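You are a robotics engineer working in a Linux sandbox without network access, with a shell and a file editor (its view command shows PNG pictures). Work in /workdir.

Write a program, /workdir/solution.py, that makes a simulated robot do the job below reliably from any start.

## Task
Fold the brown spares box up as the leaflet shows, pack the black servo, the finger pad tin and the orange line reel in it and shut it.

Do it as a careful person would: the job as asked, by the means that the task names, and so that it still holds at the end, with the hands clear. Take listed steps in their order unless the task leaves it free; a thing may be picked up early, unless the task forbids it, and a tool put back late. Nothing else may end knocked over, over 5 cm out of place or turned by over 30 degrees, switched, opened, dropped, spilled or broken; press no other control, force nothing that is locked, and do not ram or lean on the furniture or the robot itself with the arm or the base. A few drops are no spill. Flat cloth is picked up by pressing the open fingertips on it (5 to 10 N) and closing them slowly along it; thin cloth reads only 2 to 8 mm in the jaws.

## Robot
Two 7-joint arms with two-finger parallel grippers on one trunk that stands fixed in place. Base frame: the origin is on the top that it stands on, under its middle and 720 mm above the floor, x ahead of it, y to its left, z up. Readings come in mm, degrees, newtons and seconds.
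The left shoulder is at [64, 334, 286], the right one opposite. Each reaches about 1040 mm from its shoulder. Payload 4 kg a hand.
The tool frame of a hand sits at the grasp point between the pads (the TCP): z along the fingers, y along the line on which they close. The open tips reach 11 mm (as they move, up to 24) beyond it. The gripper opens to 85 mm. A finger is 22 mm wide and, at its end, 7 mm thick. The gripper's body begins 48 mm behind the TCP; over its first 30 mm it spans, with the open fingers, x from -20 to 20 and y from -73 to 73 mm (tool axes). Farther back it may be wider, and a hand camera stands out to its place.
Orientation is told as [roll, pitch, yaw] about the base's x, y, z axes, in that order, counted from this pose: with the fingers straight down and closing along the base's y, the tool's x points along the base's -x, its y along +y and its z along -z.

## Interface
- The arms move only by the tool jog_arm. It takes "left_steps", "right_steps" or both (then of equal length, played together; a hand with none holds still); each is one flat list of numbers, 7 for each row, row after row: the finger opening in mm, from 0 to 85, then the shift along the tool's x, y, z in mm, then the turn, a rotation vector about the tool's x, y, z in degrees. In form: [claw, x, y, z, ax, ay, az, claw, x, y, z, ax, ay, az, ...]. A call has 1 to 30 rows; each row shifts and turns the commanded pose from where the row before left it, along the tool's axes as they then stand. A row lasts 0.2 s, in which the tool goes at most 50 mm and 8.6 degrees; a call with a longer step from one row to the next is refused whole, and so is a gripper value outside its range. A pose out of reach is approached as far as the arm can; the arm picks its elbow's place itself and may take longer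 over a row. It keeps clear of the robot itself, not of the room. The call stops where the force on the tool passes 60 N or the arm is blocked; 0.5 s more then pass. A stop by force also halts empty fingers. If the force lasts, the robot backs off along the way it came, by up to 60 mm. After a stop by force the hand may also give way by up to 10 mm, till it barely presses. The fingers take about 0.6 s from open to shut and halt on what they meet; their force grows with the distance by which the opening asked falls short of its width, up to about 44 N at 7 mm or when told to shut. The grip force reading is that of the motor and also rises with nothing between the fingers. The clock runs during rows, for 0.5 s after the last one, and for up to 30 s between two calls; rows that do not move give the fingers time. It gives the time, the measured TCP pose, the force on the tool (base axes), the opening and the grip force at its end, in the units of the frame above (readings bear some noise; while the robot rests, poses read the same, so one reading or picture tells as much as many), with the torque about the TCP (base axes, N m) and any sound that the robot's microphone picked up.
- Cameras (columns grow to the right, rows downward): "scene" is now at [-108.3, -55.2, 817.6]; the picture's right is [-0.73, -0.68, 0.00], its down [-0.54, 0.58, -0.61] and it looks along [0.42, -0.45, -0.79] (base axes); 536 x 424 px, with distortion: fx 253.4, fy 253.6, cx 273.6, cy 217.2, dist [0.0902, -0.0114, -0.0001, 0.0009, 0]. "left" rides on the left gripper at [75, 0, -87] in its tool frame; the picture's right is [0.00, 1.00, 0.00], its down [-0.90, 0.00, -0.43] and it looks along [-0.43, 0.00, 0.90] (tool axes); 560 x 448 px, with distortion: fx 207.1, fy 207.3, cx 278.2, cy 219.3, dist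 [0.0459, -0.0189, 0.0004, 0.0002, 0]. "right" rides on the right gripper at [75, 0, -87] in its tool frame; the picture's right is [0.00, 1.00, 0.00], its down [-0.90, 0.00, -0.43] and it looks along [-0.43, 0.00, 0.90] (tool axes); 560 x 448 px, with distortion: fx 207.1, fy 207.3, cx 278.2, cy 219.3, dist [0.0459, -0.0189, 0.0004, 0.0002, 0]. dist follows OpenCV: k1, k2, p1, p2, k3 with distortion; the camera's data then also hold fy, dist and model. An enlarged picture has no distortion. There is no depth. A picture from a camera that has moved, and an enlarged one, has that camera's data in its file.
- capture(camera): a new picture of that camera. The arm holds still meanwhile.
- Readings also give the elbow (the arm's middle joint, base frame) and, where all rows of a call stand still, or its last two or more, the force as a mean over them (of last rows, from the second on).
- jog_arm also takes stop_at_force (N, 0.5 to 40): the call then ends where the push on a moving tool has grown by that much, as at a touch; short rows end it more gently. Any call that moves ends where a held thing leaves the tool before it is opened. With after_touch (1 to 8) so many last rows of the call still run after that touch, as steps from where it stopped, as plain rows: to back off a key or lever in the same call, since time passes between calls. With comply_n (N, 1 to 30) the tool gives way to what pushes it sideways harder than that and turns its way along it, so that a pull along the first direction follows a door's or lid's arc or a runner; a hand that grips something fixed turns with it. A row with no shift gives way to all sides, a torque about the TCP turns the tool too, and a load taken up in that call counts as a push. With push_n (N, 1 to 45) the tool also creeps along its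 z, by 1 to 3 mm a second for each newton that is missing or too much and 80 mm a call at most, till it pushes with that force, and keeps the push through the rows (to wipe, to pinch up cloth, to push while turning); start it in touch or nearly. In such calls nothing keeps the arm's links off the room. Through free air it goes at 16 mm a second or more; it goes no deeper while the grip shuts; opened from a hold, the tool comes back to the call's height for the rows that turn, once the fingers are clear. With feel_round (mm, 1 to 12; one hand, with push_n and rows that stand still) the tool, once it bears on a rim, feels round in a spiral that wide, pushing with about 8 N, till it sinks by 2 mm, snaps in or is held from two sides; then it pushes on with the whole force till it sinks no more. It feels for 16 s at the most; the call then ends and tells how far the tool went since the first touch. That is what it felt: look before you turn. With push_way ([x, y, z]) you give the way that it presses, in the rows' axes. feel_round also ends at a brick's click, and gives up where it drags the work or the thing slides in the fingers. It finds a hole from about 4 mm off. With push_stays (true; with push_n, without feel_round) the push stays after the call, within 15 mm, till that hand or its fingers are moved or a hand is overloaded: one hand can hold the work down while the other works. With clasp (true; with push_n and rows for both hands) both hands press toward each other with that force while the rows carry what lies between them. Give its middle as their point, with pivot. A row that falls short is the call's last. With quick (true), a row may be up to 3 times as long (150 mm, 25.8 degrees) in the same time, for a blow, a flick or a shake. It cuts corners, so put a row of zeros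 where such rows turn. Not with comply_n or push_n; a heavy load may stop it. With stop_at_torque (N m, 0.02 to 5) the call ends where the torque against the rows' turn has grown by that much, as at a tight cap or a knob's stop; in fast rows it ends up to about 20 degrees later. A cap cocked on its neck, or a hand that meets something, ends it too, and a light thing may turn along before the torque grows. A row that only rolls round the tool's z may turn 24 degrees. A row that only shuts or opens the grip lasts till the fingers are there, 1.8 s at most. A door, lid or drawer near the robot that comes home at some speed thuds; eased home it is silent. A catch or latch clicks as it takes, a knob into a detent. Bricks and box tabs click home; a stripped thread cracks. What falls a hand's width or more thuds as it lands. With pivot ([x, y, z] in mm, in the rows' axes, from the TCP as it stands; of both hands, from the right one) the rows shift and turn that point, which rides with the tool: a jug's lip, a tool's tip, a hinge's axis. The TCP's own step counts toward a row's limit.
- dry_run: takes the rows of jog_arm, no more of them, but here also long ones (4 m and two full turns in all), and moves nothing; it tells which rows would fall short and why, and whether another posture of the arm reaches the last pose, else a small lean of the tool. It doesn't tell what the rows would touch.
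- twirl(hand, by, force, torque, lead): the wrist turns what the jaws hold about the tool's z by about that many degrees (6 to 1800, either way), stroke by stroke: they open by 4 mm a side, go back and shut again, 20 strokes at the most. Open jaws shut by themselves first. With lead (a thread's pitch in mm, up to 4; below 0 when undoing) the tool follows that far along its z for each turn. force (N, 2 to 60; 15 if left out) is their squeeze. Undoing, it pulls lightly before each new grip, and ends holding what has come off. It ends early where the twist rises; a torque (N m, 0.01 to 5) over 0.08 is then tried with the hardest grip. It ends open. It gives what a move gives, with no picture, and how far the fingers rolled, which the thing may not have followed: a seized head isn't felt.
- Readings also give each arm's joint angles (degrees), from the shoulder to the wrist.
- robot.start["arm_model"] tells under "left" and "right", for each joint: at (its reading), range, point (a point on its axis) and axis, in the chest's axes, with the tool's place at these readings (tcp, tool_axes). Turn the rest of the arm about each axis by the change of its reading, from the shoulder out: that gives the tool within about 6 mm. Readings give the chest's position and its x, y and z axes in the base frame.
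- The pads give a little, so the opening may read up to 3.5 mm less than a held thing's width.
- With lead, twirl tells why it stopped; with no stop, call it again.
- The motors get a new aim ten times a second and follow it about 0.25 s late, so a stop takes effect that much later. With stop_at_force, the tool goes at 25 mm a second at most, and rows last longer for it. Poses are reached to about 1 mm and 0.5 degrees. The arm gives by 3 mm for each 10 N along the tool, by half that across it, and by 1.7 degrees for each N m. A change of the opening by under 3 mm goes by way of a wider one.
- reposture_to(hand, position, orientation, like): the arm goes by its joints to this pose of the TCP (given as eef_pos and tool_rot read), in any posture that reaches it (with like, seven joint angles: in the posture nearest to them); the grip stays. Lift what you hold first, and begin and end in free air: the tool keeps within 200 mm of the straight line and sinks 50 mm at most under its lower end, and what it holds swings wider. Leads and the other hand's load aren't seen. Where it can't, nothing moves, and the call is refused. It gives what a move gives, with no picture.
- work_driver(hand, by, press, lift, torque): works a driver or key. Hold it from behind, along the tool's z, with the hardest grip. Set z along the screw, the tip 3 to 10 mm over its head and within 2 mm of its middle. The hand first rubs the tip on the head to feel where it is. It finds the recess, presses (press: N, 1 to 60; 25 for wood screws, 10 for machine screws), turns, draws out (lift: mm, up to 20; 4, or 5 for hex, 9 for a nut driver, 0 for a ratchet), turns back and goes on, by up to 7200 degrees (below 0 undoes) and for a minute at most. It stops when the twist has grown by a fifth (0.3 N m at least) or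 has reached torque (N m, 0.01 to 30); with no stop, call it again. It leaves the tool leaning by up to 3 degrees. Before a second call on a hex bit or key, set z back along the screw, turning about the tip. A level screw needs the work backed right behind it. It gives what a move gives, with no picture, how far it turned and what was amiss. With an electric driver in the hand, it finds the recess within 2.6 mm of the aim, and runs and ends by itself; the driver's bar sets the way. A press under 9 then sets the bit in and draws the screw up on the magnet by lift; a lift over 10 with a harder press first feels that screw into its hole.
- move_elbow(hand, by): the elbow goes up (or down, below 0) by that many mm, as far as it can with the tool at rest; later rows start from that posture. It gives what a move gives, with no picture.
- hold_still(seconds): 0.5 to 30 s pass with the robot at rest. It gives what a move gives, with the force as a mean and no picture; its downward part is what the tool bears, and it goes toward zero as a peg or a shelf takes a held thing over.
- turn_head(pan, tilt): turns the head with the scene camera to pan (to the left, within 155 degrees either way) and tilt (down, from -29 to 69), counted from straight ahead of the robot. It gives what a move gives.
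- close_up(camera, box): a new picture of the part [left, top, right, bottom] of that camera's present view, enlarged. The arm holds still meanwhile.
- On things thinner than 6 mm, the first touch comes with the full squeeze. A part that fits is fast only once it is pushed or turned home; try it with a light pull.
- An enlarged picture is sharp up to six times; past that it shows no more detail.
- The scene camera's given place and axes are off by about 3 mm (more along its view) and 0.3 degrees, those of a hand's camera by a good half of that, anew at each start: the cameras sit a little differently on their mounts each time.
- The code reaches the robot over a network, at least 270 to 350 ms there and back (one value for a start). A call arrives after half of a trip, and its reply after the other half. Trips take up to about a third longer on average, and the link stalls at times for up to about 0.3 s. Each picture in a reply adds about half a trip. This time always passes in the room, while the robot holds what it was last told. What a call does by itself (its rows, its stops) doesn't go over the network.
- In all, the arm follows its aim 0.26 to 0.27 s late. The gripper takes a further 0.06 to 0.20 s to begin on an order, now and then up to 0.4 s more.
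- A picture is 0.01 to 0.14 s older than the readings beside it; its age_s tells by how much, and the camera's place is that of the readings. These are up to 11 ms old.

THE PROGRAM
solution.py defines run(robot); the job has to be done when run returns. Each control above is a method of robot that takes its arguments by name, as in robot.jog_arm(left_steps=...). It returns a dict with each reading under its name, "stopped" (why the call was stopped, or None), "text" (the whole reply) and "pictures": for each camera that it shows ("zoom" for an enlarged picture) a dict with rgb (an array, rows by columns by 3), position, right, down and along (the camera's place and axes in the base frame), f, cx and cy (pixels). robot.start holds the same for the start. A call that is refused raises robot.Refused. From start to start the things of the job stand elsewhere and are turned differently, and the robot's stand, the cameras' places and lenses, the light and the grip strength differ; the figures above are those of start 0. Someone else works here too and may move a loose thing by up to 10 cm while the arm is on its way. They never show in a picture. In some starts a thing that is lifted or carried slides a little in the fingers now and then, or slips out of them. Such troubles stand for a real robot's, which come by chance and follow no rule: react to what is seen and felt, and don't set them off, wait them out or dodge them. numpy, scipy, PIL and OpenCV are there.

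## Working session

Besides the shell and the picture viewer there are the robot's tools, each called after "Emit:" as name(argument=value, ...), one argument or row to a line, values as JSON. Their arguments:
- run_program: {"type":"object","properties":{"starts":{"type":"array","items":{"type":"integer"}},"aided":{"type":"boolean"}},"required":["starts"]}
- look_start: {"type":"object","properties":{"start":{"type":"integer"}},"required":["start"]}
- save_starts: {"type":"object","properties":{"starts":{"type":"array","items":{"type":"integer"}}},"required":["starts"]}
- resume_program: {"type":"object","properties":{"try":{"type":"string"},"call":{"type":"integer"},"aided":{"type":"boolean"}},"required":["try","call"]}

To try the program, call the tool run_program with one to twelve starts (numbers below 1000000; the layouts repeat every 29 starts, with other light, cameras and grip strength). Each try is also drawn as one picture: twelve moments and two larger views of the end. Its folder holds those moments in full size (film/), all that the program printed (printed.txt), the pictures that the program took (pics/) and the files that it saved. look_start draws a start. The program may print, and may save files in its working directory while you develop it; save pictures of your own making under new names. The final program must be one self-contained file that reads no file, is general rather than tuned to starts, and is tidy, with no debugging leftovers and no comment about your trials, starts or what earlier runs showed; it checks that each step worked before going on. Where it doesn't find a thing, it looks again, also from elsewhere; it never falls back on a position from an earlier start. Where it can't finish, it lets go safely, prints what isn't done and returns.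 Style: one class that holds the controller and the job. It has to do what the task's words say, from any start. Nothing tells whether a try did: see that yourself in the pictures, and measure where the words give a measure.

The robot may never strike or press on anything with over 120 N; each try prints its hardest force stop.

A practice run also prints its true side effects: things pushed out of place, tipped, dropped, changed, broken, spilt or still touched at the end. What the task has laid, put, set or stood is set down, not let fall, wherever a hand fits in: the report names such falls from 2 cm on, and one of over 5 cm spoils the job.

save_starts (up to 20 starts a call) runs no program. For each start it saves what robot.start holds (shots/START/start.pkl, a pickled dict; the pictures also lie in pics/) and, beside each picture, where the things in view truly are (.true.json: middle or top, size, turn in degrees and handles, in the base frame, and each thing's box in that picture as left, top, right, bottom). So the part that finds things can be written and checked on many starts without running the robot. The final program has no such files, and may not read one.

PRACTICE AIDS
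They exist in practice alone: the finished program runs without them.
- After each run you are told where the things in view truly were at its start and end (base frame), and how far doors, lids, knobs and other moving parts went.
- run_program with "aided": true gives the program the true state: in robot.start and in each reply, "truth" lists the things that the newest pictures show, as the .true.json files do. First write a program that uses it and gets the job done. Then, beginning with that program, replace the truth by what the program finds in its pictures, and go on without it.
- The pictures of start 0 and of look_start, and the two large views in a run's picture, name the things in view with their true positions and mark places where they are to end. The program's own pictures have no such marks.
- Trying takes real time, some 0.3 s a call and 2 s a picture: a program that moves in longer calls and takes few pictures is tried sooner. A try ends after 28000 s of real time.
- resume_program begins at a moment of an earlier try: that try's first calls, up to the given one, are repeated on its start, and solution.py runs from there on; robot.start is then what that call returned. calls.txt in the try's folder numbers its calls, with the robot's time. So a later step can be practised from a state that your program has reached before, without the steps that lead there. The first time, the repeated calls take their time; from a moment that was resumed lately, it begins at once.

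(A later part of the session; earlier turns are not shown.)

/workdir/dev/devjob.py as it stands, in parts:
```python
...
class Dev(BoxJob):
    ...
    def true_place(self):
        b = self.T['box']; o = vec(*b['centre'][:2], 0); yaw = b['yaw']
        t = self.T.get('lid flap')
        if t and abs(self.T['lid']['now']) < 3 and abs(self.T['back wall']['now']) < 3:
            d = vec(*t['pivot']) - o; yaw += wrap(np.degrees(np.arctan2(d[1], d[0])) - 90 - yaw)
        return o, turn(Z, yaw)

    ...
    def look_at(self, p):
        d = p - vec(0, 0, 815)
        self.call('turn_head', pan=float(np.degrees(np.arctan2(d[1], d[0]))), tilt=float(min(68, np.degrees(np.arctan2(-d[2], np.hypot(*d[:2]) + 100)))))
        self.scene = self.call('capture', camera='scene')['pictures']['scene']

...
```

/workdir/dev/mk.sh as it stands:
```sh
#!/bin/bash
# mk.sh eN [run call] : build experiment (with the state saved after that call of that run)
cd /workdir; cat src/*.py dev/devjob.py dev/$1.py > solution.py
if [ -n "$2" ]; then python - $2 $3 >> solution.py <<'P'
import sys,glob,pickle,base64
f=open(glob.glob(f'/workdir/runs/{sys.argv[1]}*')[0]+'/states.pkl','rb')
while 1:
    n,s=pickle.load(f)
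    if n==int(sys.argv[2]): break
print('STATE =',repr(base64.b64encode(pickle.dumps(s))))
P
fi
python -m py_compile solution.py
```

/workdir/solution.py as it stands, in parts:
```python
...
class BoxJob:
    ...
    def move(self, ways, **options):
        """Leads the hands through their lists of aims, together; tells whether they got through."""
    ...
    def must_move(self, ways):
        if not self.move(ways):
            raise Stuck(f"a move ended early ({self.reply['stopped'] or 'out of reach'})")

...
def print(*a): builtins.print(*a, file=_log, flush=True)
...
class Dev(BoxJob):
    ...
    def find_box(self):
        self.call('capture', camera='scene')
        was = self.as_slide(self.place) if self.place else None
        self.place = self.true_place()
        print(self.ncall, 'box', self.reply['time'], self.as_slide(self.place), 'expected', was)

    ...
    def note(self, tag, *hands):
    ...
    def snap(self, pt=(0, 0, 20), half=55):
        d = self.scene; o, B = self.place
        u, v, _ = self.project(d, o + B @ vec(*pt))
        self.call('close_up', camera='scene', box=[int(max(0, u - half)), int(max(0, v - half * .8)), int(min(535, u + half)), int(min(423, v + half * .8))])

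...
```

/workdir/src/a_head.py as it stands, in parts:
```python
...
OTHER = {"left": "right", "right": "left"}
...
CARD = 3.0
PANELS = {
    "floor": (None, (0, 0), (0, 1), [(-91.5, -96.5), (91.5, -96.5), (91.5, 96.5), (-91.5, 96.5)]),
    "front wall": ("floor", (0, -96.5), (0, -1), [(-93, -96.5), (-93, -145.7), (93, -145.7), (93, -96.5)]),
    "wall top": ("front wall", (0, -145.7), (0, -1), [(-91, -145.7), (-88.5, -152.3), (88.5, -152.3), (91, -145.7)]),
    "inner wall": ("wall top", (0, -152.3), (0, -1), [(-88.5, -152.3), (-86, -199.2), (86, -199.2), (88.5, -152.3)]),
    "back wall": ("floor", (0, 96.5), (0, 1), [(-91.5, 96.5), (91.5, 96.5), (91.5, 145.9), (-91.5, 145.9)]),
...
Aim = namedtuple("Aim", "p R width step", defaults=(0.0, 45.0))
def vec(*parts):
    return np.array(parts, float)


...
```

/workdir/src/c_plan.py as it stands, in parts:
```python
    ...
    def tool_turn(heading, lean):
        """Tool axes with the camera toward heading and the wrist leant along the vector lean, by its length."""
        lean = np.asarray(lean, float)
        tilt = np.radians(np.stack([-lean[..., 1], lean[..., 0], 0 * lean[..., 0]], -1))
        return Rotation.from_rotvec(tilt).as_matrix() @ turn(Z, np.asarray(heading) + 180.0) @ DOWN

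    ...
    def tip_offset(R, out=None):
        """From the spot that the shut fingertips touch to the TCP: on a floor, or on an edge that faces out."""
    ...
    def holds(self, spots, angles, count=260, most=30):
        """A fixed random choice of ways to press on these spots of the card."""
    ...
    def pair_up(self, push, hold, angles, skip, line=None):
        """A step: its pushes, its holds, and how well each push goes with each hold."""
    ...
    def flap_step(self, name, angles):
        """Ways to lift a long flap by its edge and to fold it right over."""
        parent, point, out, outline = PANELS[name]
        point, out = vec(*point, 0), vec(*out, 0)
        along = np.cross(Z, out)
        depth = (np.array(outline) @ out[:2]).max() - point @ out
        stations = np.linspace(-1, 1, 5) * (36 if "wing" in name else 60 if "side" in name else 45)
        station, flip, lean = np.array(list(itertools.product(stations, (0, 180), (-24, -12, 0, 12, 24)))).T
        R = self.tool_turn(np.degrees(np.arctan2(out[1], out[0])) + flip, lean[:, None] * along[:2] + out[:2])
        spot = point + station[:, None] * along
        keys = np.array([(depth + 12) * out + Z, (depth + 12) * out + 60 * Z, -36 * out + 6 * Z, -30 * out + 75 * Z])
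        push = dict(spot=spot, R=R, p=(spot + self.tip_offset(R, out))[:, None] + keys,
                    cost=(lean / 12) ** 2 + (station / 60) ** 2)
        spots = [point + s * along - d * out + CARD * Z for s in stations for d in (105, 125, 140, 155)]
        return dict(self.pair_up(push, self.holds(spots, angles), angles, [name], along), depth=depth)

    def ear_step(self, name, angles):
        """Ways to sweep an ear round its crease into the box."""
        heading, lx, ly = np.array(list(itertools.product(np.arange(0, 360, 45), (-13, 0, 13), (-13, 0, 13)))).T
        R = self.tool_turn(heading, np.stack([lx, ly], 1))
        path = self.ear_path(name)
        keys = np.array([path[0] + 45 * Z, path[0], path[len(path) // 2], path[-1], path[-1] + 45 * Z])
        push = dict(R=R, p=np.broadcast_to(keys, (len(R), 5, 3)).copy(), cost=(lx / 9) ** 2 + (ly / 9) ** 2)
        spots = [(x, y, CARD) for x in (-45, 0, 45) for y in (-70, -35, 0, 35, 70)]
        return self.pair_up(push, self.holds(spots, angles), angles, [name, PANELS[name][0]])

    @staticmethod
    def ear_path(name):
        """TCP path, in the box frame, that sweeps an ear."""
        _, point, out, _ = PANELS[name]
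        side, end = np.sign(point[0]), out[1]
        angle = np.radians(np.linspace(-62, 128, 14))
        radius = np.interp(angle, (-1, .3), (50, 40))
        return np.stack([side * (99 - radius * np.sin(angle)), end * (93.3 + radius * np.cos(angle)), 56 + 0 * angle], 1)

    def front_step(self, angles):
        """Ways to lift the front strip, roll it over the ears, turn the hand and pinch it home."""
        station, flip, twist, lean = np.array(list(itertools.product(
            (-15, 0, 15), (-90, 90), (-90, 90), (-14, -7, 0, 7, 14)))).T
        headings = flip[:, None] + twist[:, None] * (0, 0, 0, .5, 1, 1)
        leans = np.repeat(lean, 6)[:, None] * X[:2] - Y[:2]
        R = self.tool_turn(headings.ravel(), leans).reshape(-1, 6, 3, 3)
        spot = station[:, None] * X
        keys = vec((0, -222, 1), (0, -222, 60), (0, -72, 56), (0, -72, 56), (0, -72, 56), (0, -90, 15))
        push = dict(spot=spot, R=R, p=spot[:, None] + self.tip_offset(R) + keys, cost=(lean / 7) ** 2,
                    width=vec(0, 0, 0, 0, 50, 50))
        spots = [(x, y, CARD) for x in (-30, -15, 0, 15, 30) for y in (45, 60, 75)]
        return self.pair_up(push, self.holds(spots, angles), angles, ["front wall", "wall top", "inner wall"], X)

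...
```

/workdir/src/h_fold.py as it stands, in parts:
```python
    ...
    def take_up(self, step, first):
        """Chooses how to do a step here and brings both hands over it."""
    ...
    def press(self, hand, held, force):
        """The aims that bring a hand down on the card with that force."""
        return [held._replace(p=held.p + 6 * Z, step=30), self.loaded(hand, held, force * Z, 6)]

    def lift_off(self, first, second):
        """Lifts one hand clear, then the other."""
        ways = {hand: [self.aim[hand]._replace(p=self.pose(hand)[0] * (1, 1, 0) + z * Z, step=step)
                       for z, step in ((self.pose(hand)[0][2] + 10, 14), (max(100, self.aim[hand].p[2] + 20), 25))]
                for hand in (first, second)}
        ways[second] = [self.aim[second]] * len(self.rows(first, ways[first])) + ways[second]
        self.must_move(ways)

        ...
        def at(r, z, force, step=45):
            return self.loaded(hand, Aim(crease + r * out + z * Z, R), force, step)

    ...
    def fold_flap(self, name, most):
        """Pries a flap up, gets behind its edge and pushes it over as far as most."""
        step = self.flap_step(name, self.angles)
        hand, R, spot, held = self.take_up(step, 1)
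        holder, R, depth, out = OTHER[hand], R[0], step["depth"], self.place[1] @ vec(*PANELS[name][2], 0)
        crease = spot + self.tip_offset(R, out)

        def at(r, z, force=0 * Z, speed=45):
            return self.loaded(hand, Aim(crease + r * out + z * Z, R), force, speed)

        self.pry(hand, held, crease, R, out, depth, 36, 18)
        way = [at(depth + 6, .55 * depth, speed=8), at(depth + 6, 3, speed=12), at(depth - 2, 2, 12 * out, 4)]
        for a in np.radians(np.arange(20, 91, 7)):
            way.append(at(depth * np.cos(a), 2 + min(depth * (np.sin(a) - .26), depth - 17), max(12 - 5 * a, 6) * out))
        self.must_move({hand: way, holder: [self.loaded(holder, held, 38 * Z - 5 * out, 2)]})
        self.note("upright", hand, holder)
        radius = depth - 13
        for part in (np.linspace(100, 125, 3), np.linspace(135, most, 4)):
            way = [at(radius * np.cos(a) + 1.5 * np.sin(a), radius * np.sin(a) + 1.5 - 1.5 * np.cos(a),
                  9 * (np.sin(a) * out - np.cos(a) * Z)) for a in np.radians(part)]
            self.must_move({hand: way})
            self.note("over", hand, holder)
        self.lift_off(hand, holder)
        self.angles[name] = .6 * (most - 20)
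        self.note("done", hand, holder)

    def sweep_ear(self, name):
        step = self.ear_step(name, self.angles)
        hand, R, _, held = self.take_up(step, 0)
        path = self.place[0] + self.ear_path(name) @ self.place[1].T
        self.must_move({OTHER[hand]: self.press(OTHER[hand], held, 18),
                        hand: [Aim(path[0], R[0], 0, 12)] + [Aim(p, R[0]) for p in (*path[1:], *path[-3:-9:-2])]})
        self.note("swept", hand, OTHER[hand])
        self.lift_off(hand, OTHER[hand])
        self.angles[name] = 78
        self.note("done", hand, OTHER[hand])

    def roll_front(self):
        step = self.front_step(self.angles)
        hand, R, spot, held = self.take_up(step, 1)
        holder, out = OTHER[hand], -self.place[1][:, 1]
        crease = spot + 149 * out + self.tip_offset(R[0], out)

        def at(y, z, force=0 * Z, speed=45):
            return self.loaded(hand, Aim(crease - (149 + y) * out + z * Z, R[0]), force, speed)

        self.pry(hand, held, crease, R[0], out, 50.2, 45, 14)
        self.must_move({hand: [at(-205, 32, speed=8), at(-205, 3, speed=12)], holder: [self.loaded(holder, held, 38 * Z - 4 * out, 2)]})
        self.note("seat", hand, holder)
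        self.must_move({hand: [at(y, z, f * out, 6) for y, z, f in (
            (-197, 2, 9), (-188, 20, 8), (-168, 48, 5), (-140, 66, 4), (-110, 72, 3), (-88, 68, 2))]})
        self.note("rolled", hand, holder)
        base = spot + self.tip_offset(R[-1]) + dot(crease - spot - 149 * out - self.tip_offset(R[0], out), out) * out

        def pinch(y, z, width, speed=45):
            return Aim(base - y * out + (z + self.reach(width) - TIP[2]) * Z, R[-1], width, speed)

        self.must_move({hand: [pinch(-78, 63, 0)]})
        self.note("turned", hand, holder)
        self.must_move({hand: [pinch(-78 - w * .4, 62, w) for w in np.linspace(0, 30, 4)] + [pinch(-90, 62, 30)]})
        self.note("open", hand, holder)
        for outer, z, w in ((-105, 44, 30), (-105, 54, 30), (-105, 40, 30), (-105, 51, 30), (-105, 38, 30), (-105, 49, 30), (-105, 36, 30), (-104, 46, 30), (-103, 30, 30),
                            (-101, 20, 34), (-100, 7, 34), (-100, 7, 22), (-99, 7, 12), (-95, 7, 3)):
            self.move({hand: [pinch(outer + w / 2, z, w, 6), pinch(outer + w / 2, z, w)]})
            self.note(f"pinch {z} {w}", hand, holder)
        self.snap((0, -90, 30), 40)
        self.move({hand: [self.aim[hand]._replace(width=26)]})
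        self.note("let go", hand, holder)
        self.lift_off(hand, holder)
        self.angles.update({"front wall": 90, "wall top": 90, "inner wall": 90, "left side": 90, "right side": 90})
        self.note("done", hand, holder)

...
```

```bash
cd /workdir; grep -h "over\|upright\|done" runs/021*/log.txt runs/022*/log.txt | cut -c1-220 | head -24
```

```text
173 upright: r tip[101.   31.   36.6] e[0 1 2] F[0 1 1] l tip[-61.4  29.1   2.9] e[ 2 -1 16] F[ 3  6 36] | RS10 | box [ 2. -3.] 0.3 
176 over: r tip[65.9 31.7 13.6] e[1 2 1] F[1 0 0] l tip[-61.5  29.    2.9] e[ 2 -1 16] F[ 3  6 36] | RS10 | box [ 2. -3.] 0.3 
178 done: r tip[63.1 29.7 75.8] e[-2  0  0] F[-1  1  1] l tip[-63.9  33.2  72.9] e[ 0  3 -4] F[1 0 1] | RS10 | box [ 1. -1.] 0.1 
209 upright: r tip[-99.8  28.6  49.7] e[ 1 -2 13] F[-4  1 32] l tip[63.4 26.2  3. ] e[ 0 -4 18] F[ 0  9 30] | RS10 LS90 | box [ 0. -3.] -1.0 
212 over: r tip[-68.8  27.8  23.8] e[-4 -2  9] F[-11  -1  22] l tip[63.5 26.1  3. ] e[ 0 -4 18] F[ 1  8 31] | LFE-25 RS10 LS147 LBE-25 | box [ 0. -3.] -1.0 
214 done: r tip[-66.4  28.5  79.4] e[-2 -1  2] F[ 0  0 -1] l tip[61.1 28.6 76.2] e[-2 -1  0] F[-1  0  0] | LFE-14 RS10 LS75 LBE-15 | box [34. -4.] 4.8 
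241 done: r tip[ 64.6 -72.7  78.5] e[1 1 1] F[ 0 -1  0] l tip[43.6 70.7 77.9] e[-1  1  2] F[-1  0  1] | LFE-14 RS10 LS75 LBE-15 | box [0. 0.] 0.0 
267 done: r tip[-57.7 -68.8  76.5] e[ 0 -1  1] F[1 0 0] l tip[43.1 72.2 76.6] e[-2  2  1] F[0 0 0] | LFE-15 RS10 LS73 LBE-15 | box [0. 0.] 0.0 
281 done: l tip[65.2 69.5 75.2] e[ 2  2 -1] F[0 0 0] r tip[  0.3 -72.3  79.4] e[ 0 -2  2] F[0 0 0] | LFE-15 RS10 LS73 LBE-15 | box [ 1. -1.] 0.1 
294 done: l tip[-59.3  70.   76.5] e[-1  2  1] F[0 0 0] r tip[ -1.7 -69.6  76.2] e[-2  0 -1] F[0 0 0] | LFE-13 RS10 LS71 LBE87 | box [ -6. -17.] -0.9 
78 173 upright: r tip[100.8  59.8  35. ] e[ 3 -1  2] F[5 0 1] l tip[-64.3  58.5   4.5] e[-6 -9 18] F[-4 -3 31] | RS93 | box [-1.  1.] 0.0 
79 175 over: r tip[77.5 60.  29. ] e[1 0 1] F[4 0 1] l tip[-64.3  58.5   4.5] e[-6 -9 18] F[-3 -4 32] | RS133 | box [-1.  1.] 0.0 
80 176 over: r tip[73.2 59.9 24.6] e[7 0 8] F[ 7  0 12] l tip[-64.4  58.6   4.5] e[-7 -9 18] F[-4 -2 32] | RBE-14 RS142 RFE-14 | box [-1.  1.] 0.0 
81 180 done: r tip[70.1 57.6 73.4] e[-3 -2 -3] F[0 1 0] l tip[-63.8  59.9  74.4] e[ 0  0 -3] F[0 1 0] | RBE-5 RS75 RFE-5 | box [-0.  3.] 0.0 
89 198 upright: l tip[-99.7  59.7  35. ] e[-4  0  1] F[-6 -1  2] r tip[62.5 58.7  3.3] e[ 9 -2 19] F[ 1 -1 35] | LS91 RBE-5 RS75 RFE-5 | box [3. 1.] 0.0 
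90 200 over: l tip[-79.5  60.9  31. ] e[-4  0  2] F[-4 -3  2] r tip[62.6 58.8  3.3] e[ 9 -2 19] F[ 0 -1 36] | LS125 RBE-5 RS75 RFE-5 | box [3. 1.] 0.0 
91 202 over: l tip[-71.   61.2  24.1] e[-5  0  7] F[-6  3 13] r tip[62.6 58.8  3.2] e[ 9 -2 19] F[ 1 -1 36] | LS142 LBE-13 RBE-5 RS75 LFE-13 RFE-5 | box [3. 1.] 0.0 
92 204 done: l tip[-72.1  61.6  75.9] e[-1  0  0] F[1 0 0] r tip[61.2 58.2 74.2] e[-1 -1 -3] F[0 0 1] | LS73 LBE-4 RBE-5 RS75 LFE-4 RFE-5 | box [1. 0.] 0.0 
99 220 done: l tip[ 70.5 -72.6  79. ] e[-1  0  2] F[-1  1  0] r tip[-47.   70.2  77. ] e[-1  2  0] F[0 0 0] | LS73 LBE-4 RBE-5 RS66 LFE-4 RFE75 | box [-1. -0.] 0.0 
103 236 done: r tip[-69.9 -71.   74.7] e[-1 -1 -1] F[ 0  0 -1] l tip[ 0.1 76.1 77.4] e[0 3 2] F[0 0 2] | LS65 LBE-4 RBE-5 RS66 LFE74 RFE75 | box [-1. -1.] 0.0 
107 250 done: l tip[71.5 76.5 76.2] e[-2  1 -1] F[0 0 0] r tip[ -3.5 -72.   77. ] e[-2  0  0] F[ 1  0 -1] | LS65 LBE-4 RBE74 RS66 LFE74 RFE75 | box [-1. -0.] 0.0 
112 269 done: l tip[-71.3  67.5  73.6] e[-3  0 -2] F[1 1 0] r tip[ 42.  -36.   74.2] e[-1  0 -2] F[0 0 0] | LS65 LBE74 RBE74 RS66 LFE74 RFE75 | box [-1. -0.] 0.0 
```

```bash
cd /workdir; python - <<'P'
s=open('src/h_fold.py').read()
a=s.index("        radius = depth - 13\n")
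b=s.index("        self.lift_off(hand, holder)\n        self.angles[name] = .6")
s=s[:a]+'''        for part in (((100, 13, 6), (115, 12, 6), (130, 9, 6), (140, 6, 12)), ((148, 2, 22),), ((155, 0, 32),), ((162, 0, 42),), ((168, 0, 48),)):
            way = []
            for a, short, force in part:
                a, radius = np.radians(a), depth - short
                way.append(at(radius * np.cos(a) + 1.5 * np.sin(a), radius * np.sin(a) + 1.5 - 1.5 * np.cos(a),
                              force * (np.sin(a) ** 2 * out - np.cos(a) * Z), 8))
            self.must_move({hand: way})
            self.note("over", hand, holder)
            if self.force(hand)[2] > 46: break
'''+s[b:]
a=s.index("        self.must_move({hand: [pinch(-78, 63, 0)]})")
b=s.index("        self.snap((0, -90, 30), 40)\n        self.move")
s=s[:a]+'''        self.must_move({hand: [pinch(-72, 58, 0)]})
        self.note("turned", hand, holder)
        self.must_move({hand: [pinch(-72 - w * .4, 58, w) for w in np.linspace(0, 30, 4)] + [pinch(-84, 58, 30)]})
        self.note("open", hand, holder)
        stay = self.aim[holder]
        for outer, z, w in ((-99, 44, 30), (-99, 52, 30), (-99, 40, 30), (-99, 50, 30), (-99, 37, 30), (-99, 46, 30), (-99, 30, 30),
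                            (-100, 20, 34), (-100, 7, 34), (-100, 7, 22), (-99, 7, 12), (-95, 7, 3)):
            for _ in range(2):
                if self.move({hand: [pinch(outer + w / 2, z, w, 6), pinch(outer + w / 2, z, w)], holder: [stay._replace(step=6)]}): break
            self.note(f"pinch {z} {w}", hand, holder)
            if self.force(hand)[2] > 30 and z < 35: return
'''+s[b:]
s=s.replace("(-110, 72, 3), (-88, 68, 2))]})","(-110, 72, 3), (-85, 70, 2), (-70, 62, 0))]})")
open('src/h_fold.py','w').write(s)
s=open('src/c_plan.py').read()
s=s.replace("-36 * out + 6 * Z, -30 * out + 75 * Z])","-(depth - 2) * out + 8 * Z, -(depth - 8) * out + 75 * Z])").replace("(105, 125, 140, 155)","(120, 140, 155, 164)")
open('src/c_plan.py','w').write(s)
P
cat > dev/e9.py <<'P'
def run(robot):
    j = Dev(robot); j.nh = 1
    try:
        j.find_box()
        for n in ('right side', 'left side'):
            j.fold_flap(n, 161); j.find_box()
        j.snap()
        for n in ('right front ear', 'left front ear', 'right back ear', 'left back ear'):
            j.sweep_ear(n)
        j.find_box()
        j.roll_front(); j.snap()
    except Exception:
        print(traceback.format_exc())
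P
dev/mk.sh e9 021 69; python dev/fake.py 17 | cut -c1-150 | grep -v "^1[0-9][0-9]" | tail -13;  head -3 runs/022*/log.txt | cut -c1-200; grep -n "find_box\|sweep_ear\|fold_flap" runs/022*/solution.py | tail -5
```

```text
90 65 over: r tip[-60.8 -61.   26.8] e[0 0 0] F[0 0 0] |  | box [0. 0.] 0.0 
91 66 over: r tip[-53.9 -61.6  18.6] e[0 0 0] F[0 0 0] |  | box [0. 0.] 0.0 
92 68 over: r tip[-50.2 -62.    8.2] e[0 0 0] F[0 0 0] |  | box [0. 0.] 0.0 
93 69 over: r tip[-49.4 -62.2  -4. ] e[0 0 0] F[0 0 0] |  | box [0. 0.] 0.0 
94 70 over: r tip[-49.3 -62.3 -13.2] e[0 0 0] F[0 0 0] |  | box [0. 0.] 0.0 
95 73 done: r tip[-49.3 -62.3  76.3] e[0 0 0] F[0 0 0] |  | box [0. 0.] 0.0 
box 73.0 [234.1 370.3  17. ]
Traceback (most recent call last):
  File "<string>", line 1003, in run
  File "<string>", line 977, in snap
AttributeError: 'Dev' object has no attribute 'scene'

 1.5910332202911377
72 box 150.1 [369.7 -31.   38. ] expected [234.1 370.3  17. ]
  plan 24 right push x [ 1.  0. -0.] z [-0.   0.2 -1. ] [164.1  55.   26.2] hold [-63.5  60.    3. ] x [-1.  -0.  -0.2] z [ 0.2 -0.3 -0.9]
75 162 down: r tip[160.8  59.3   0.7] e[ 1 -1  2] F[0 0 5] l tip[-63.9  58.3   4.5] e[-3 -8 19] F[ 0 -2 33] |  | box [0. 0.] 0.0 
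946:    def find_box(self):
995:        j.look_at(vec(400, -50, 0)); j.find_box()
997:            j.fold_flap(n, 150); j.find_box()
1000:            j.sweep_ear(n)
1001:        j.snap(); j.find_box()
```

```bash
cd /workdir; sed -i 's/^        j.find_box()\n        for n in (.right side/XX/' dev/e9.py; python - <<'P'
s=open('/workdir/dev/e9.py').read()
s=s.replace("        j.find_box()\n        for n in ('right side'","        j.look_at(vec(400, -50, 0)); j.find_box()\n        for n in ('right side'")
open('/workdir/dev/e9.py','w').write(s)
P
dev/mk.sh e9 021 69; python dev/fake.py 17 "422,-95,38" | cut -c1-150 | tail -3; grep plan /tmp/log.txt; grep -c . /tmp/log.txt;  head -5 runs/022*/calls.txt; sed -n 68,73p runs/022*/calls.txt
```

```text
136 180 let go: r tip[ -0.  -84.5   8.8] e[0 0 0] F[0 0 0] w26.0/0.1 |  | box [108. 403.] -21.0 
137 183 done: r tip[ -0.  -84.5  76.2] e[0 0 0] F[0 0 0] w26.0/0.1 |  | box [108. 403.] -21.0 
 8.483637809753418
  plan 24 right push x [ 1.  0. -0.] z [-0.   0.2 -1. ] [164.1  55.   26.2] hold [-72.5  60.    3. ] x [-1.  -0.  -0.2] z [ 0.2 -0.3 -0.9]
  plan 18 right push x [-1.  0. -0.] z [ 0.   0.4 -0.9] [-164.1   20.2   25.9] hold [72.5 30.   3. ] x [1.  0.  0.1] z [ 0.1 -0.2 -1. ]
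  plan 9 left push x [-1.  -0.  -0.2] z [ 0.2 -0.2 -0.9] [ 143.1 -116.8  101. ] hold [-45.  70.   3.] x [ 0.7 -0.7  0.3] z [ 0.2 -0.2 -1. ]
  plan 34 right push x [-0. -1.  0.] z [ 0.  0. -1.] [-143.1 -116.8  101. ] hold [ 0. 70.  3.] x [ 0.7 -0.7 -0. ] z [-0.  0. -1.]
  plan 23 left push x [-1.   0.  -0.2] z [ 0.2  0.2 -0.9] [143.1 116.8 101. ] hold [  0. -70.   3.] x [-0.7 -0.7 -0.3] z [ 0.2  0.2 -1. ]
  plan 33 left push x [-0. -1.  0.] z [ 0.  0. -1.] [-143.1  116.8  101. ] hold [ 45. -35.   3.] x [-0.   1.   0.3] z [ 0.   0.3 -1. ]
  plan 29 right push x [ 0. -1. -0.] z [ 0.1  0.  -1. ] [  -2.9 -222.4   26. ] hold [ 0. 75.  3.] x [ 0.7 -0.7  0.1] z [ 0.  -0.1 -1. ]
60
1 1.9 s move_elbow
2 5.8 s jog_arm
3 7.0 s move_elbow
4 13.8 s jog_arm
5 15.7 s move_elbow
68 146.8 s jog_arm
69 148.6 s jog_arm
70 150.1 s turn_head
71 150.4 s capture
72 150.9 s capture
73 155.5 s jog_arm
```

Emit:
resume_program(
  try="021_start17",
  call=69,
  aided=true,
)

```text
start 17: the program ran to its end; ended at 347 s after 70 calls; force stops 0; side effects: kit box is still touched; kit box front is still touched; kit box inner is still touched; picture: runs/026_start17/film.png
truly, at the start (base frame, mm): brown spares box middle [259.0, 289.0, 2.0], turned 17.0 degrees; black servo middle [91.0, -174.0, 10.0], turned -64.0 degrees; brown spares box inside top [258.0, 291.0, 3.0], turned 17.0 degrees; finger pad tin middle [96.0, 142.0, 10.0], turned 12.0 degrees; orange line reel middle [238.0, -94.0, 10.0], turned 108.0 degrees; leaflet middle [530.0, 357.0, 133.0], turned -88.0 degrees; brown spares box right lid wing middle [288.0, 551.0, 2.0], turned to 0.0 degrees (shut 90.0, open 0.0); brown spares box inner wall middle [311.0, 121.0, 2.0], turned to 0.0 degrees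 (shut 90.0, open 0.0); brown spares box right back ear middle [333.0, 439.0, 2.0], turned to 0.0 degrees (shut 90.0, open 0.0); brown spares box wall top middle [303.0, 147.0, 2.0], turned to -0.0 degrees (shut 90.0, open 0.0); brown spares box front wall middle [295.0, 173.0, 2.0], turned to -0.0 degrees (shut 90.0, open 0.0); brown spares box right front ear middle [406.0, 207.0, 2.0], turned to -0.0 degrees (shut 90.0, open 0.0); brown spares box left front ear middle [185.0, 138.0, 2.0], turned to -0.0 degrees (shut 90.0, open 0.0); brown spares box right side middle [370.0, 324.0, 2.0], turned to 0.0 degrees (shut 90.0, open 0.0); brown spares box lid middle [188.0, 516.0, 2.0], turned to 0.0 degrees (shut 90.0, open 0.0); brown spares box back wall middle [223.0, 405.0, 2.0], turned to -0.0 degrees (shut 90.0, open 0.0)
truly, at the end (base frame, mm): brown spares box middle [392.0, -92.0, 1.0], turned 46.0 degrees; black servo middle [91.0, -174.0, 10.0], turned -64.0 degrees; brown spares box inside top [391.0, -91.0, 3.0], turned 46.0 degrees; finger pad tin middle [177.0, -212.0, 10.0], turned 78.0 degrees; orange line reel middle [329.0, -330.0, 10.0], turned -180.0 degrees; brown spares box wall top middle [459.0, -159.0, 54.0], turned to 11.7 degrees (shut 90.0, open 0.0); brown spares box inner wall middle [442.0, -141.0, 57.0], turned to 77.3 degrees (shut 90.0, open 0.0); brown spares box front wall middle [460.0, -160.0, 26.0], turned to 91.4 degrees (shut 90.0, open 0.0); brown spares box back wall middle [305.0, -8.0, 2.0], turned to 0.4 degrees (shut 90.0, open 0.0); brown spares box left front ear middle [409.0, -205.0, 31.0], turned to 94.6 degrees (shut 90.0, open 0.0); brown spares box left back ear middle [240.0, -75.0, 26.0], turned to 4.6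 degrees (shut 90.0, open 0.0); brown spares box right front ear middle [523.0, -71.0, 33.0], turned to 119.7 degrees (shut 90.0, open 0.0); brown spares box right back ear middle [386.0, 74.0, 9.0], turned to -1.1 degrees (shut 90.0, open 0.0); brown spares box left side middle [324.0, -161.0, 26.0], turned to 78.2 degrees (shut 90.0, open 0.0); brown spares box right side middle [472.0, -10.0, 9.0], turned to 18.7 degrees (shut 90.0, open 0.0); brown spares box lid middle [222.0, 74.0, 2.0], turned to -0.4 degrees (shut 90.0, open 0.0)
truly, parts that move: brown spares box right lid wing turns from 90 (shut) to 0 (open) degrees: 0 at the start, 0 to 1 on the way, 0.9 at the end; brown spares box inner wall turns from 90 (shut) to 0 (open) degrees: 0 at the start, 0 to 77.3 on the way, 77.3 at the end; brown spares box right back ear turns from 90 (shut) to 0 (open) degrees: 0 at the start, -78.9 to 0.3 on the way, -1.1 at the end; brown spares box wall top turns from 90 (shut) to 0 (open) degrees: -0 at the start, -0.4 to 13.5 on the way, 11.7 at the end; brown spares box front wall turns from 90 (shut) to 0 (open) degrees: -0 at the start, -1.7 to 96.8 on the way, 91.4 at the end; brown spares box right front ear turns from 90 (shut) to 0 (open) degrees: -0 at the start, -41.4 to 119.7 on the way, 119.7 at the end; brown spares box left front ear turns from 90 (shut) to 0 (open) degrees: -0 at the start, -78.9 to 112.3 on the way, 94.6 at the end; brown spares box right side turns from 90 (shut) to 0 (open) degrees: 0 at the start, 0 to 162.5 on the way, 18.7 at the end
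```

```bash
cd /workdir; cat $(ls -d runs/*|tail -1)/log.txt | cut -c1-200 | grep -v "plan\|down:\|push:\|swept\|seat"
```

```text
72 box 150.1 [369.7 -31.   38. ] expected [234.1 370.3  17. ]
77 169 pried: r tip[142.5  59.7  27. ] e[12 -1  6] F[18 -1  5] | RS33 | box [-1.  1.] 0.0 
78 174 upright: r tip[100.7  58.9  34.6] e[ 3 -1  1] F[5 0 0] | RS94 | box [-1.  1.] 0.0 
79 176 over: r tip[72.3 58.9 28.4] e[ 8 -1  4] F[11  1  4] | RBE-7 RS139 | box [-1.  1.] 0.0 
80 177 over: r tip[68.8 58.9 25. ] e[14 -1  8] F[16  2  9] | RBE-23 RS146 | box [-1.  1.] 0.0 
81 178 over: r tip[61.9 58.6 17.6] e[13 -2 10] F[15  1 14] | RBE-70 RS160 | box [-1.  1.] 0.0 
82 180 over: r tip[59.9 58.5 15.6] e[15 -2 19] F[14 -1 28] | RBE-79 RS162 | box [-1.  1.] 0.0 
83 181 over: r tip[59.7 58.5 15. ] e[17 -2 27] F[11  0 50] | RBE-79 RS162 | box [-1.  1.] 0.0 
84 185 done: r tip[58.9 59.5 74.3] e[ 0  1 -2] F[0 0 0] | RBE-41 RS92 | box [1. 3.] 0.0 
85 box 184.9 [368.7 -28.   38. ] expected [369.7 -31.   38. ]
90 206 pried: r tip[-143.2   28.1   27.3] e[-10   1  -2] F[-18  -1   5] | LS33 RBE-41 RS92 | box [0. 0.] 0.0 
91 211 upright: r tip[-102.9   28.8   35.2] e[-4  0 -1] F[-5  1  3] | LS91 RBE-41 RS92 | box [0. 0.] 0.0 
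92 213 over: r tip[-75.   28.9  28.2] e[-7 -1 -1] F[-11   1   4] | LS137 LBE-4 RBE-41 RS92 LFE-4 | box [ 1. -1.] 0.0 
93 214 over: r tip[-71.4  28.9  24.7] e[-10  -1   2] F[-15  -1   9] | LS144 LBE-20 RBE-41 RS92 LFE-20 | box [ 1. -1.] 0.0 
94 216 over: r tip[-68.   29.1  19.4] e[-10  -1   5] F[-17  -3  17] | LS154 LBE-49 RBE-41 RS92 LFE-49 | box [ 1. -1.] 0.0 
95 217 over: r tip[-64.8  29.2  14.5] e[-7 -2 10] F[-17  -3  32] | LS162 LBE-79 RBE-41 RS92 LFE-79 | box [ 1. -1.] 0.0 
96 218 over: r tip[-64.5  29.1  13.5] e[-7 -2 18] F[-20  -5  50] | LS162 LBE-79 RBE-41 RS92 LFE-79 | box [ 1. -1.] 0.0 
97 221 done: r tip[-65.4  26.5  77.8] e[-1 -2  0] F[ 0  1 -1] | LS91 LBE-41 RBE-41 RS91 LFE-41 | box [-0.  1.] 0.0 
98 box 221.2 [367.7 -27.   38. ] expected [368.7 -28.   38. ]
103 240 done: l tip[  74.5 -130.8   75.5] e[-2 -1 -2] F[0 0 1] | LS91 LBE-41 RBE-41 RS92 FW-2 LFE-41 RFE7 | box [-10.  16.] 0.0 
107 257 done: r tip[ -73.9 -125.3   74.5] e[-2  0 -1] F[0 0 0] | LS85 LBE-41 RBE-41 RS92 FW-2 LFE58 RFE7 | box [-11.  17.] 0.0 
111 273 done: l tip[ 79.8 129.6  74.5] e[-1  0 -2] F[-1  0 -1] | LS85 LBE-41 RBE-7 RS92 LFE58 RFE6 | box [-23.  15.] 6.0 
elbow right 99 -56.1 -19.2
116 294 done: l tip[-74.6 122.2  74.5] e[-1 -1 -1] F[0 1 0] | LS92 LBE5 RBE-7 RS92 FW-2 LFE58 RFE6 | box [-24.  15.] 6.0 
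117 box 293.8 [333.  -35.9  44. ] expected [367.7 -27.   38. ]
122 312 pried: r tip[  -0.8 -197.5   33.6] e[ -1 -12   3] F[ -2 -14   9] | LS92 LBE5 RBE-7 RS84 LFE58 WT14 IW31 RFE7 | box [0. 0.] 0.0 
125 322 rolled: r tip[  1.1 -82.6  68.8] e[ 1 -2  7] F[ 0  1 14] | LS68 LBE5 RS10 FW87 LFE97 WT8 IW59 RFE97 | box [3. 6.] 2.0 
126 325 turned: r tip[  2.1 -73.7  62.9] e[ 2 -2  3] F[ 3 -1  9] | LS71 LBE5 RS11 FW97 LFE112 WT8 IW58 RFE108 | box [3. 5.] 2.0 
127 327 open: r tip[  1.3 -85.   61.8] e[ 1 -1  2] F[1 1 9] w32.1/1.2 | LS70 LBE5 RS12 FW92 LFE104 WT8 IW57 RFE103 | box [3. 4.] 2.0 
128 329 pinch 44 30: r tip[  1.  -85.6  47.8] e[ 1 -2  2] F[ 1 -2  5] w32.8/1.3 | LS72 LBE5 RS13 FW88 LFE94 WT7 IW57 RFE98 | box [3. 4.] 1.0 
129 331 pinch 52 30: r tip[ -0.4 -85.4  52.9] e[ 0 -2 -1] F[ 0 -1  4] w31.5/0.1 | LS72 LBE5 RS14 FW93 LFE100 WT6 IW50 RFE102 | box [2. 4.] 1.0 
130 332 pinch 40 30: r tip[  0.9 -85.5  43.9] e[ 1 -2  2] F[-1  1 10] w34.2/3.7 | LS75 LBE5 RS16 FW88 LFE92 WT8 IW61 RFE101 | box [3. 3.] 1.0 
STOP jog_arm stopped in row 3 (right hand): the held thing left the tool; the commanded pose is now the
132 335 pinch 50 30: r tip[  0.2 -84.9  50.7] e[ 0 -1 -1] F[-1 -3  5] w31.9/0.0 | LS75 LBE5 RS19 FW94 LFE103 WT6 IW50 RFE103 | box [3. 4.] 2.0 
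133 337 pinch 37 30: r tip[  1.3 -84.   42.3] e[1 0 3] F[-2  0 13] w34.3/6.0 | LS76 LBE5 RS20 FW90 LFE93 WT8 IW62 RFE105 | box [3. 3.] 2.0 
STOP jog_arm stopped in row 3 (right hand): the held thing left the tool; the commanded pose is now the
135 340 pinch 46 30: r tip[  0.8 -84.   48. ] e[1 0 0] F[ 1 -1  4] w32.6/0.2 | LS76 LBE5 RS21 FW92 LFE97 WT6 IW52 RFE103 | box [3. 4.] 2.0 
136 342 pinch 30 30: r tip[  1.5 -84.2  37.2] e[2 0 5] F[-2  1 17] w36.6/9.5 | LS77 LBE5 RS20 FW88 LFE90 WT8 IW70 RFE108 | box [3. 4.] 2.0 
137 344 pinch 20 34: r tip[  1.9 -82.1  29.5] e[2 1 7] F[-2  2 22] w40.4/15.1 | LS78 LBE5 RS19 FW89 LFE92 WT8 IW77 RFE114 | box [3. 4.] 2.0 
138 346 pinch 7 34: r tip[  2.1 -80.2  23.7] e[ 2  2 14] F[-9  6 35] w44.9/17.8 | LS78 LBE5 RS19 FW91 LFE94 WT12 IW77 RFE119 | box [3. 4.] 2.0 
```

```bash
cd /workdir
python - <<'P'
s=open('src/h_fold.py').read()
a=s.index("        for part in (((100, 13, 6)")
b=s.index("        self.lift_off(hand, holder)\n        self.angles[name] = .6")
s=s[:a]+'''        way, radius = [], depth - 12
        for a, force in ((100, 6), (115, 6), (130, 6), (140, 12), (150, 22), (162, 40)):
            a = np.radians(a)
            way.append(at(radius * np.cos(a) + 1.5 * np.sin(a), radius * np.sin(a) + 1.5 - 1.5 * np.cos(a),
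                          force * (np.sin(a) ** 2 * out - np.cos(a) * Z), 8))
        self.must_move({hand: way})
        self.note("over", hand, holder)
'''+s[b:]
a=s.index("    def sweep_ear")
b=s.index("    def roll_front")
s=s[:a]+'''    def sweep_ear(self, name):
        step = self.ear_step(name, self.angles)
        hand, R, _, held = self.take_up(step, 0)
        path = self.place[0] + self.ear_path(name) @ self.place[1].T + self.tip_offset(R[0])
        self.must_move({OTHER[hand]: self.press(OTHER[hand], held, 22),
                        hand: [Aim(path[0], R[0], 0, 15)] + [Aim(p, R[0]) for p in path[1:7]]})
        self.note("begun", hand, OTHER[hand])
        self.must_move({hand: [Aim(p, R[0]) for p in path[7:]]})
        self.note("swept", hand, OTHER[hand])
        self.must_move({hand: [Aim(p, R[0]) for p in path[-3:-9:-2]]})
        self.lift_off(hand, OTHER[hand])
        self.angles[name] = 85
        self.note("done", hand, OTHER[hand])

'''+s[b:]
open('src/h_fold.py','w').write(s)
s=open('src/c_plan.py').read()
s=s.replace("-(depth - 2) * out + 8 * Z, -(depth - 8) * out + 75 * Z])","-(depth - 9) * out + 8 * Z, -(depth - 12) * out + 75 * Z])")
a=s.index("    def ear_step")
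b=s.index("    def front_step")
s=s[:a]+'''    def ear_step(self, name, angles):
        """Ways to sweep an ear round its crease into the box, low down and with the flat of the fingers."""
        _, point, out, _ = PANELS[name]
        side, end = np.sign(point[0]), out[1]
        flip, skew, lx, ly = np.array(list(itertools.product((0, 180), (0, 12, 24), (3, 10), (-24, -12, 0, 12, 24)))).T
        R = self.tool_turn(flip + side * end * skew, np.stack([side * lx, ly], 1))
        path = self.ear_path(name)
        keys = np.array([path[0] + 62 * Z, path[0], path[len(path) // 2], path[-1], path[-1] + 62 * Z])
        push = dict(R=R, p=keys + self.tip_offset(R)[:, None], cost=(lx / 9) ** 2 + (ly / 12) ** 2 + (skew / 12 - 1) ** 2)
        spots = [(x, y, CARD) for x in (-45, 0, 45) for y in (-70, -35, 0, 35, 70)]
        return self.pair_up(push, self.holds(spots, angles), angles, [name, PANELS[name][0]])

    @staticmethod
    def ear_path(name):
        """Path of the fingertips, in the box frame, that sweeps an ear."""
        _, point, out, _ = PANELS[name]
        side, end = np.sign(point[0]), out[1]
        angle = np.radians(np.linspace(-80, 142, 15))
        radius = np.interp(angle, (-1.2, .3), (50, 42))
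        return np.stack([side * (91 - radius * np.sin(angle)), end * (93.3 + radius * np.cos(angle)), 11 + 0 * angle], 1)

'''+s[b:]
open('src/c_plan.py','w').write(s)
P
cat > dev/e9.py <<'P'
def run(robot):
    j = Dev(robot); j.nh = 1
    try:
        j.angles.update({'left side': 90, 'right side': 90}); j.place = j.true_place()
        for n in ('right front ear', 'left front ear', 'right back ear', 'left back ear'): j.angles[n] = -41
        for n in ('right front ear', 'left front ear', 'right back ear', 'left back ear'):
            j.sweep_ear(n)
            if j.T[n]['now'] < 50 and j.T['box']['centre'][0] > 300: j.snap(); return
        j.find_box()
        j.roll_front(); j.snap()
    except Exception:
        print(traceback.format_exc())
P
sed 's/ j.place = j.true_place()//' dev/e9.py > dev/e9f.py; dev/mk.sh e9f 026 98; python dev/fake.py 17 | cut -c1-150 | tail -3; grep "plan\|begun" /tmp/log.txt | cut -c1-170; dev/mk.sh e9 026 98
```

```text
147 128 let go: r tip[-15.  -84.5   7.5] e[0 0 0] F[0 0 0] w26.0/0.1 | LS91 LBE-41 | box [109. 401.] -21.0 
148 130 done: r tip[-15.  -84.5  76. ] e[0 0 0] F[0 0 0] w26.0/0.1 | LS91 LBE-41 | box [109. 401.] -21.0 
 5.021417140960693
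  plan 10 left push x [-1.   0.   0.1] z [-0.1 -0.2 -1. ] [141.5 -97.   98.5] hold [-45.  70.   3.] x [-0.   1.  -0.2] z [-0.  -0.2 -1. ]
102 17 begun: l tip[  80.  -134.    12.8] e[0 0 0] F[0 0 0] | LS91 LBE-41 | box [109. 401.] -21.0 
  plan 34 right push x [1.  0.2 0.1] z [ 0.1  0.2 -1. ] [-141.5 -107.    98.9] hold [ 0. 70.  3.] x [ 0.7 -0.7 -0. ] z [-0.  0. -1.]
108 35 begun: r tip[ -80.  -134.    13.2] e[0 0 0] F[0 0 0] | LS91 LBE-41 | box [109. 401.] -21.0 
  plan 22 left push x [-1.  -0.2  0. ] z [-0.1  0.2 -1. ] [141.5  97.   98.1] hold [  0. -70.   3.] x [-0.7 -0.7 -0.3] z [ 0.2  0.2 -1. ]
114 53 begun: l tip[ 80.  134.   12.4] e[0 0 0] F[0 0 0] | LS91 LBE-41 | box [109. 401.] -21.0 
  plan 32 left push x [-1.   0.2 -0.1] z [ 0.1  0.  -1. ] [-141.5  102.    97.8] hold [  0. -70.   3.] x [ 1.   0.  -0.1] z [-0.1  0.1 -1. ]
120 69 begun: l tip[-80.  134.   11.6] e[0 0 0] F[0 0 0] | LS91 LBE-41 | box [109. 401.] -21.0 
  plan 28 right push x [-0. -1. -0.] z [ 0.  0. -1.] [ -15.  -222.4   25.4] hold [-30.  75.   3.] x [ 0.7 -0.7 -0.2] z [-0.3 -0.1 -1. ]
```

Emit:
resume_program(
  try="026_start17",
  call=98,
  aided=true,
)

```text
start 17: the program ran to its end; ended at 250 s after 9 calls; force stops 0; side effects: none; picture: runs/027_start17/film.png
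truly, at the start (base frame, mm): brown spares box middle [259.0, 289.0, 2.0], turned 17.0 degrees; black servo middle [91.0, -174.0, 10.0], turned -64.0 degrees; brown spares box inside top [258.0, 291.0, 3.0], turned 17.0 degrees; finger pad tin middle [96.0, 142.0, 10.0], turned 12.0 degrees; orange line reel middle [238.0, -94.0, 10.0], turned 108.0 degrees; leaflet middle [530.0, 357.0, 133.0], turned -88.0 degrees; brown spares box right lid wing middle [288.0, 551.0, 2.0], turned to 0.0 degrees (shut 90.0, open 0.0); brown spares box inner wall middle [311.0, 121.0, 2.0], turned to 0.0 degrees (shut 90.0, open 0.0); brown spares box right back ear middle [333.0, 439.0, 2.0], turned to 0.0 degrees (shut 90.0, open 0.0); brown spares box wall top middle [303.0, 147.0, 2.0], turned to -0.0 degrees (shut 90.0, open 0.0); brown spares box front wall middle [295.0, 173.0, 2.0], turned to -0.0 degrees (shut 90.0, open 0.0); brown spares box right front ear middle [406.0, 207.0, 2.0], turned to -0.0 degrees (shut 90.0, open 0.0); brown spares box left front ear middle [185.0, 138.0, 2.0], turned to -0.0 degrees (shut 90.0, open 0.0); brown spares box right side middle [370.0, 324.0, 2.0], turned to 0.0 degrees (shut 90.0, open 0.0); brown spares box lid middle [188.0, 516.0, 2.0], turned to 0.0 degrees (shut 90.0, open 0.0); brown spares box back wall middle [223.0, 405.0, 2.0], turned to -0.0 degrees (shut 90.0, open 0.0)
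truly, at the end (base frame, mm): brown spares box middle [390.0, -82.0, 2.0], turned 38.0 degrees; black servo middle [91.0, -174.0, 10.0], turned -64.0 degrees; brown spares box inside top [389.0, -81.0, 4.0], turned 38.0 degrees; finger pad tin middle [177.0, -212.0, 10.0], turned 78.0 degrees; orange line reel middle [329.0, -330.0, 10.0], turned -180.0 degrees; brown spares box right front ear middle [528.0, -128.0, 28.0], turned to 17.2 degrees (shut 90.0, open 0.0); brown spares box left side middle [317.0, -138.0, 27.0], turned to 90.7 degrees (shut 90.0, open 0.0); brown spares box left back ear middle [233.0, -58.0, 26.0], turned to -40.8 degrees (shut 90.0, open 0.0); brown spares box wall top middle [480.0, -201.0, 2.0], turned to 1.3 degrees (shut 90.0, open 0.0); brown spares box front wall middle [464.0, -179.0, 2.0], turned to -2.3 degrees (shut 90.0, open 0.0); brown spares box back wall middle [316.0, 14.0, 2.0], turned to 0.5 degrees (shut 90.0, open 0.0); brown spares box inner wall middle [497.0, -222.0, 2.0], turned to 1.3 degrees (shut 90.0, open 0.0); brown spares box right side middle [461.0, -27.0, 27.0], turned to 91.7 degrees (shut 90.0, open 0.0); brown spares box right back ear middle [406.0, 74.0, 26.0], turned to -41.1 degrees (shut 90.0, open 0.0); brown spares box left front ear middle [372.0, -241.0, 28.0], turned to -40.8 degrees (shut 90.0, open 0.0); brown spares box lid middle [245.0, 106.0, 2.0], turned to 0.0 degrees (shut 90.0, open 0.0)
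truly, parts that move: brown spares box right lid wing turns from 90 (shut) to 0 (open) degrees: 0 at the start, 0 to 1 on the way, 1 at the end; brown spares box inner wall turns from 90 (shut) to 0 (open) degrees: 0 at the start, 0 to 5.5 on the way, 1.3 at the end; brown spares box right back ear turns from 90 (shut) to 0 (open) degrees: 0 at the start, -78.8 to 0.3 on the way, -41.1 at the end; brown spares box wall top turns from 90 (shut) to 0 (open) degrees: -0 at the start, -0 to 1.3 on the way, 1.3 at the end; brown spares box front wall turns from 90 (shut) to 0 (open) degrees: -0 at the start, -17.1 to 0.1 on the way, -2.3 at the end; brown spares box right front ear turns from 90 (shut) to 0 (open) degrees: -0 at the start, -0 to 17.2 on the way, 17.2 at the end; brown spares box left front ear turns from 90 (shut) to 0 (open) degrees: -0 at the start, -78.9 to 0.2 on the way, -40.8 at the end; brown spares box right side turns from 90 (shut) to 0 (open) degrees: 0 at the start, 0 to 162.5 on the way, 91.7 at the end
```

```bash
cd /workdir; cat $(ls -d runs/*|tail -1)/log.txt | cut -c1-200 | grep -v "plan\|down:\|push:\|seat"
```

```text
elbow left 55 -34.2 -12.6
elbow right 54 -38.5 -17.1
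104 243 begun: l tip[  84.  -133.4   12.5] e[4 1 0] F[ 3 -1  1] | LS91 LBE-41 RBE-41 RS95 LFE-41 | box [-1.  1.] 0.0 
105 246 swept: l tip[ 77.4 -76.5  25.8] e[ 12 -16  13] F[ 14 -26   7] | BW4 LS91 LBE-41 RBE-41 RS102 FW-17 LFE-41 IW6 | box [-5. 39.] 6.0 4
107 250 done: l tip[  59.9 -121.2   75.3] e[ 0  1 -1] F[0 1 0] | LS91 LBE-41 RBE-41 RS92 FW-2 LFE-41 | box [-17.  27.] 0.0 
Traceback (most recent call last):
  File "solution.py", line 1007, in run
    if j.T[n]['now'] < 50 and j.T['box']['centre'][0] > 300: j.snap(); return
       ~~~^^^
KeyError: 'right front ear'
```

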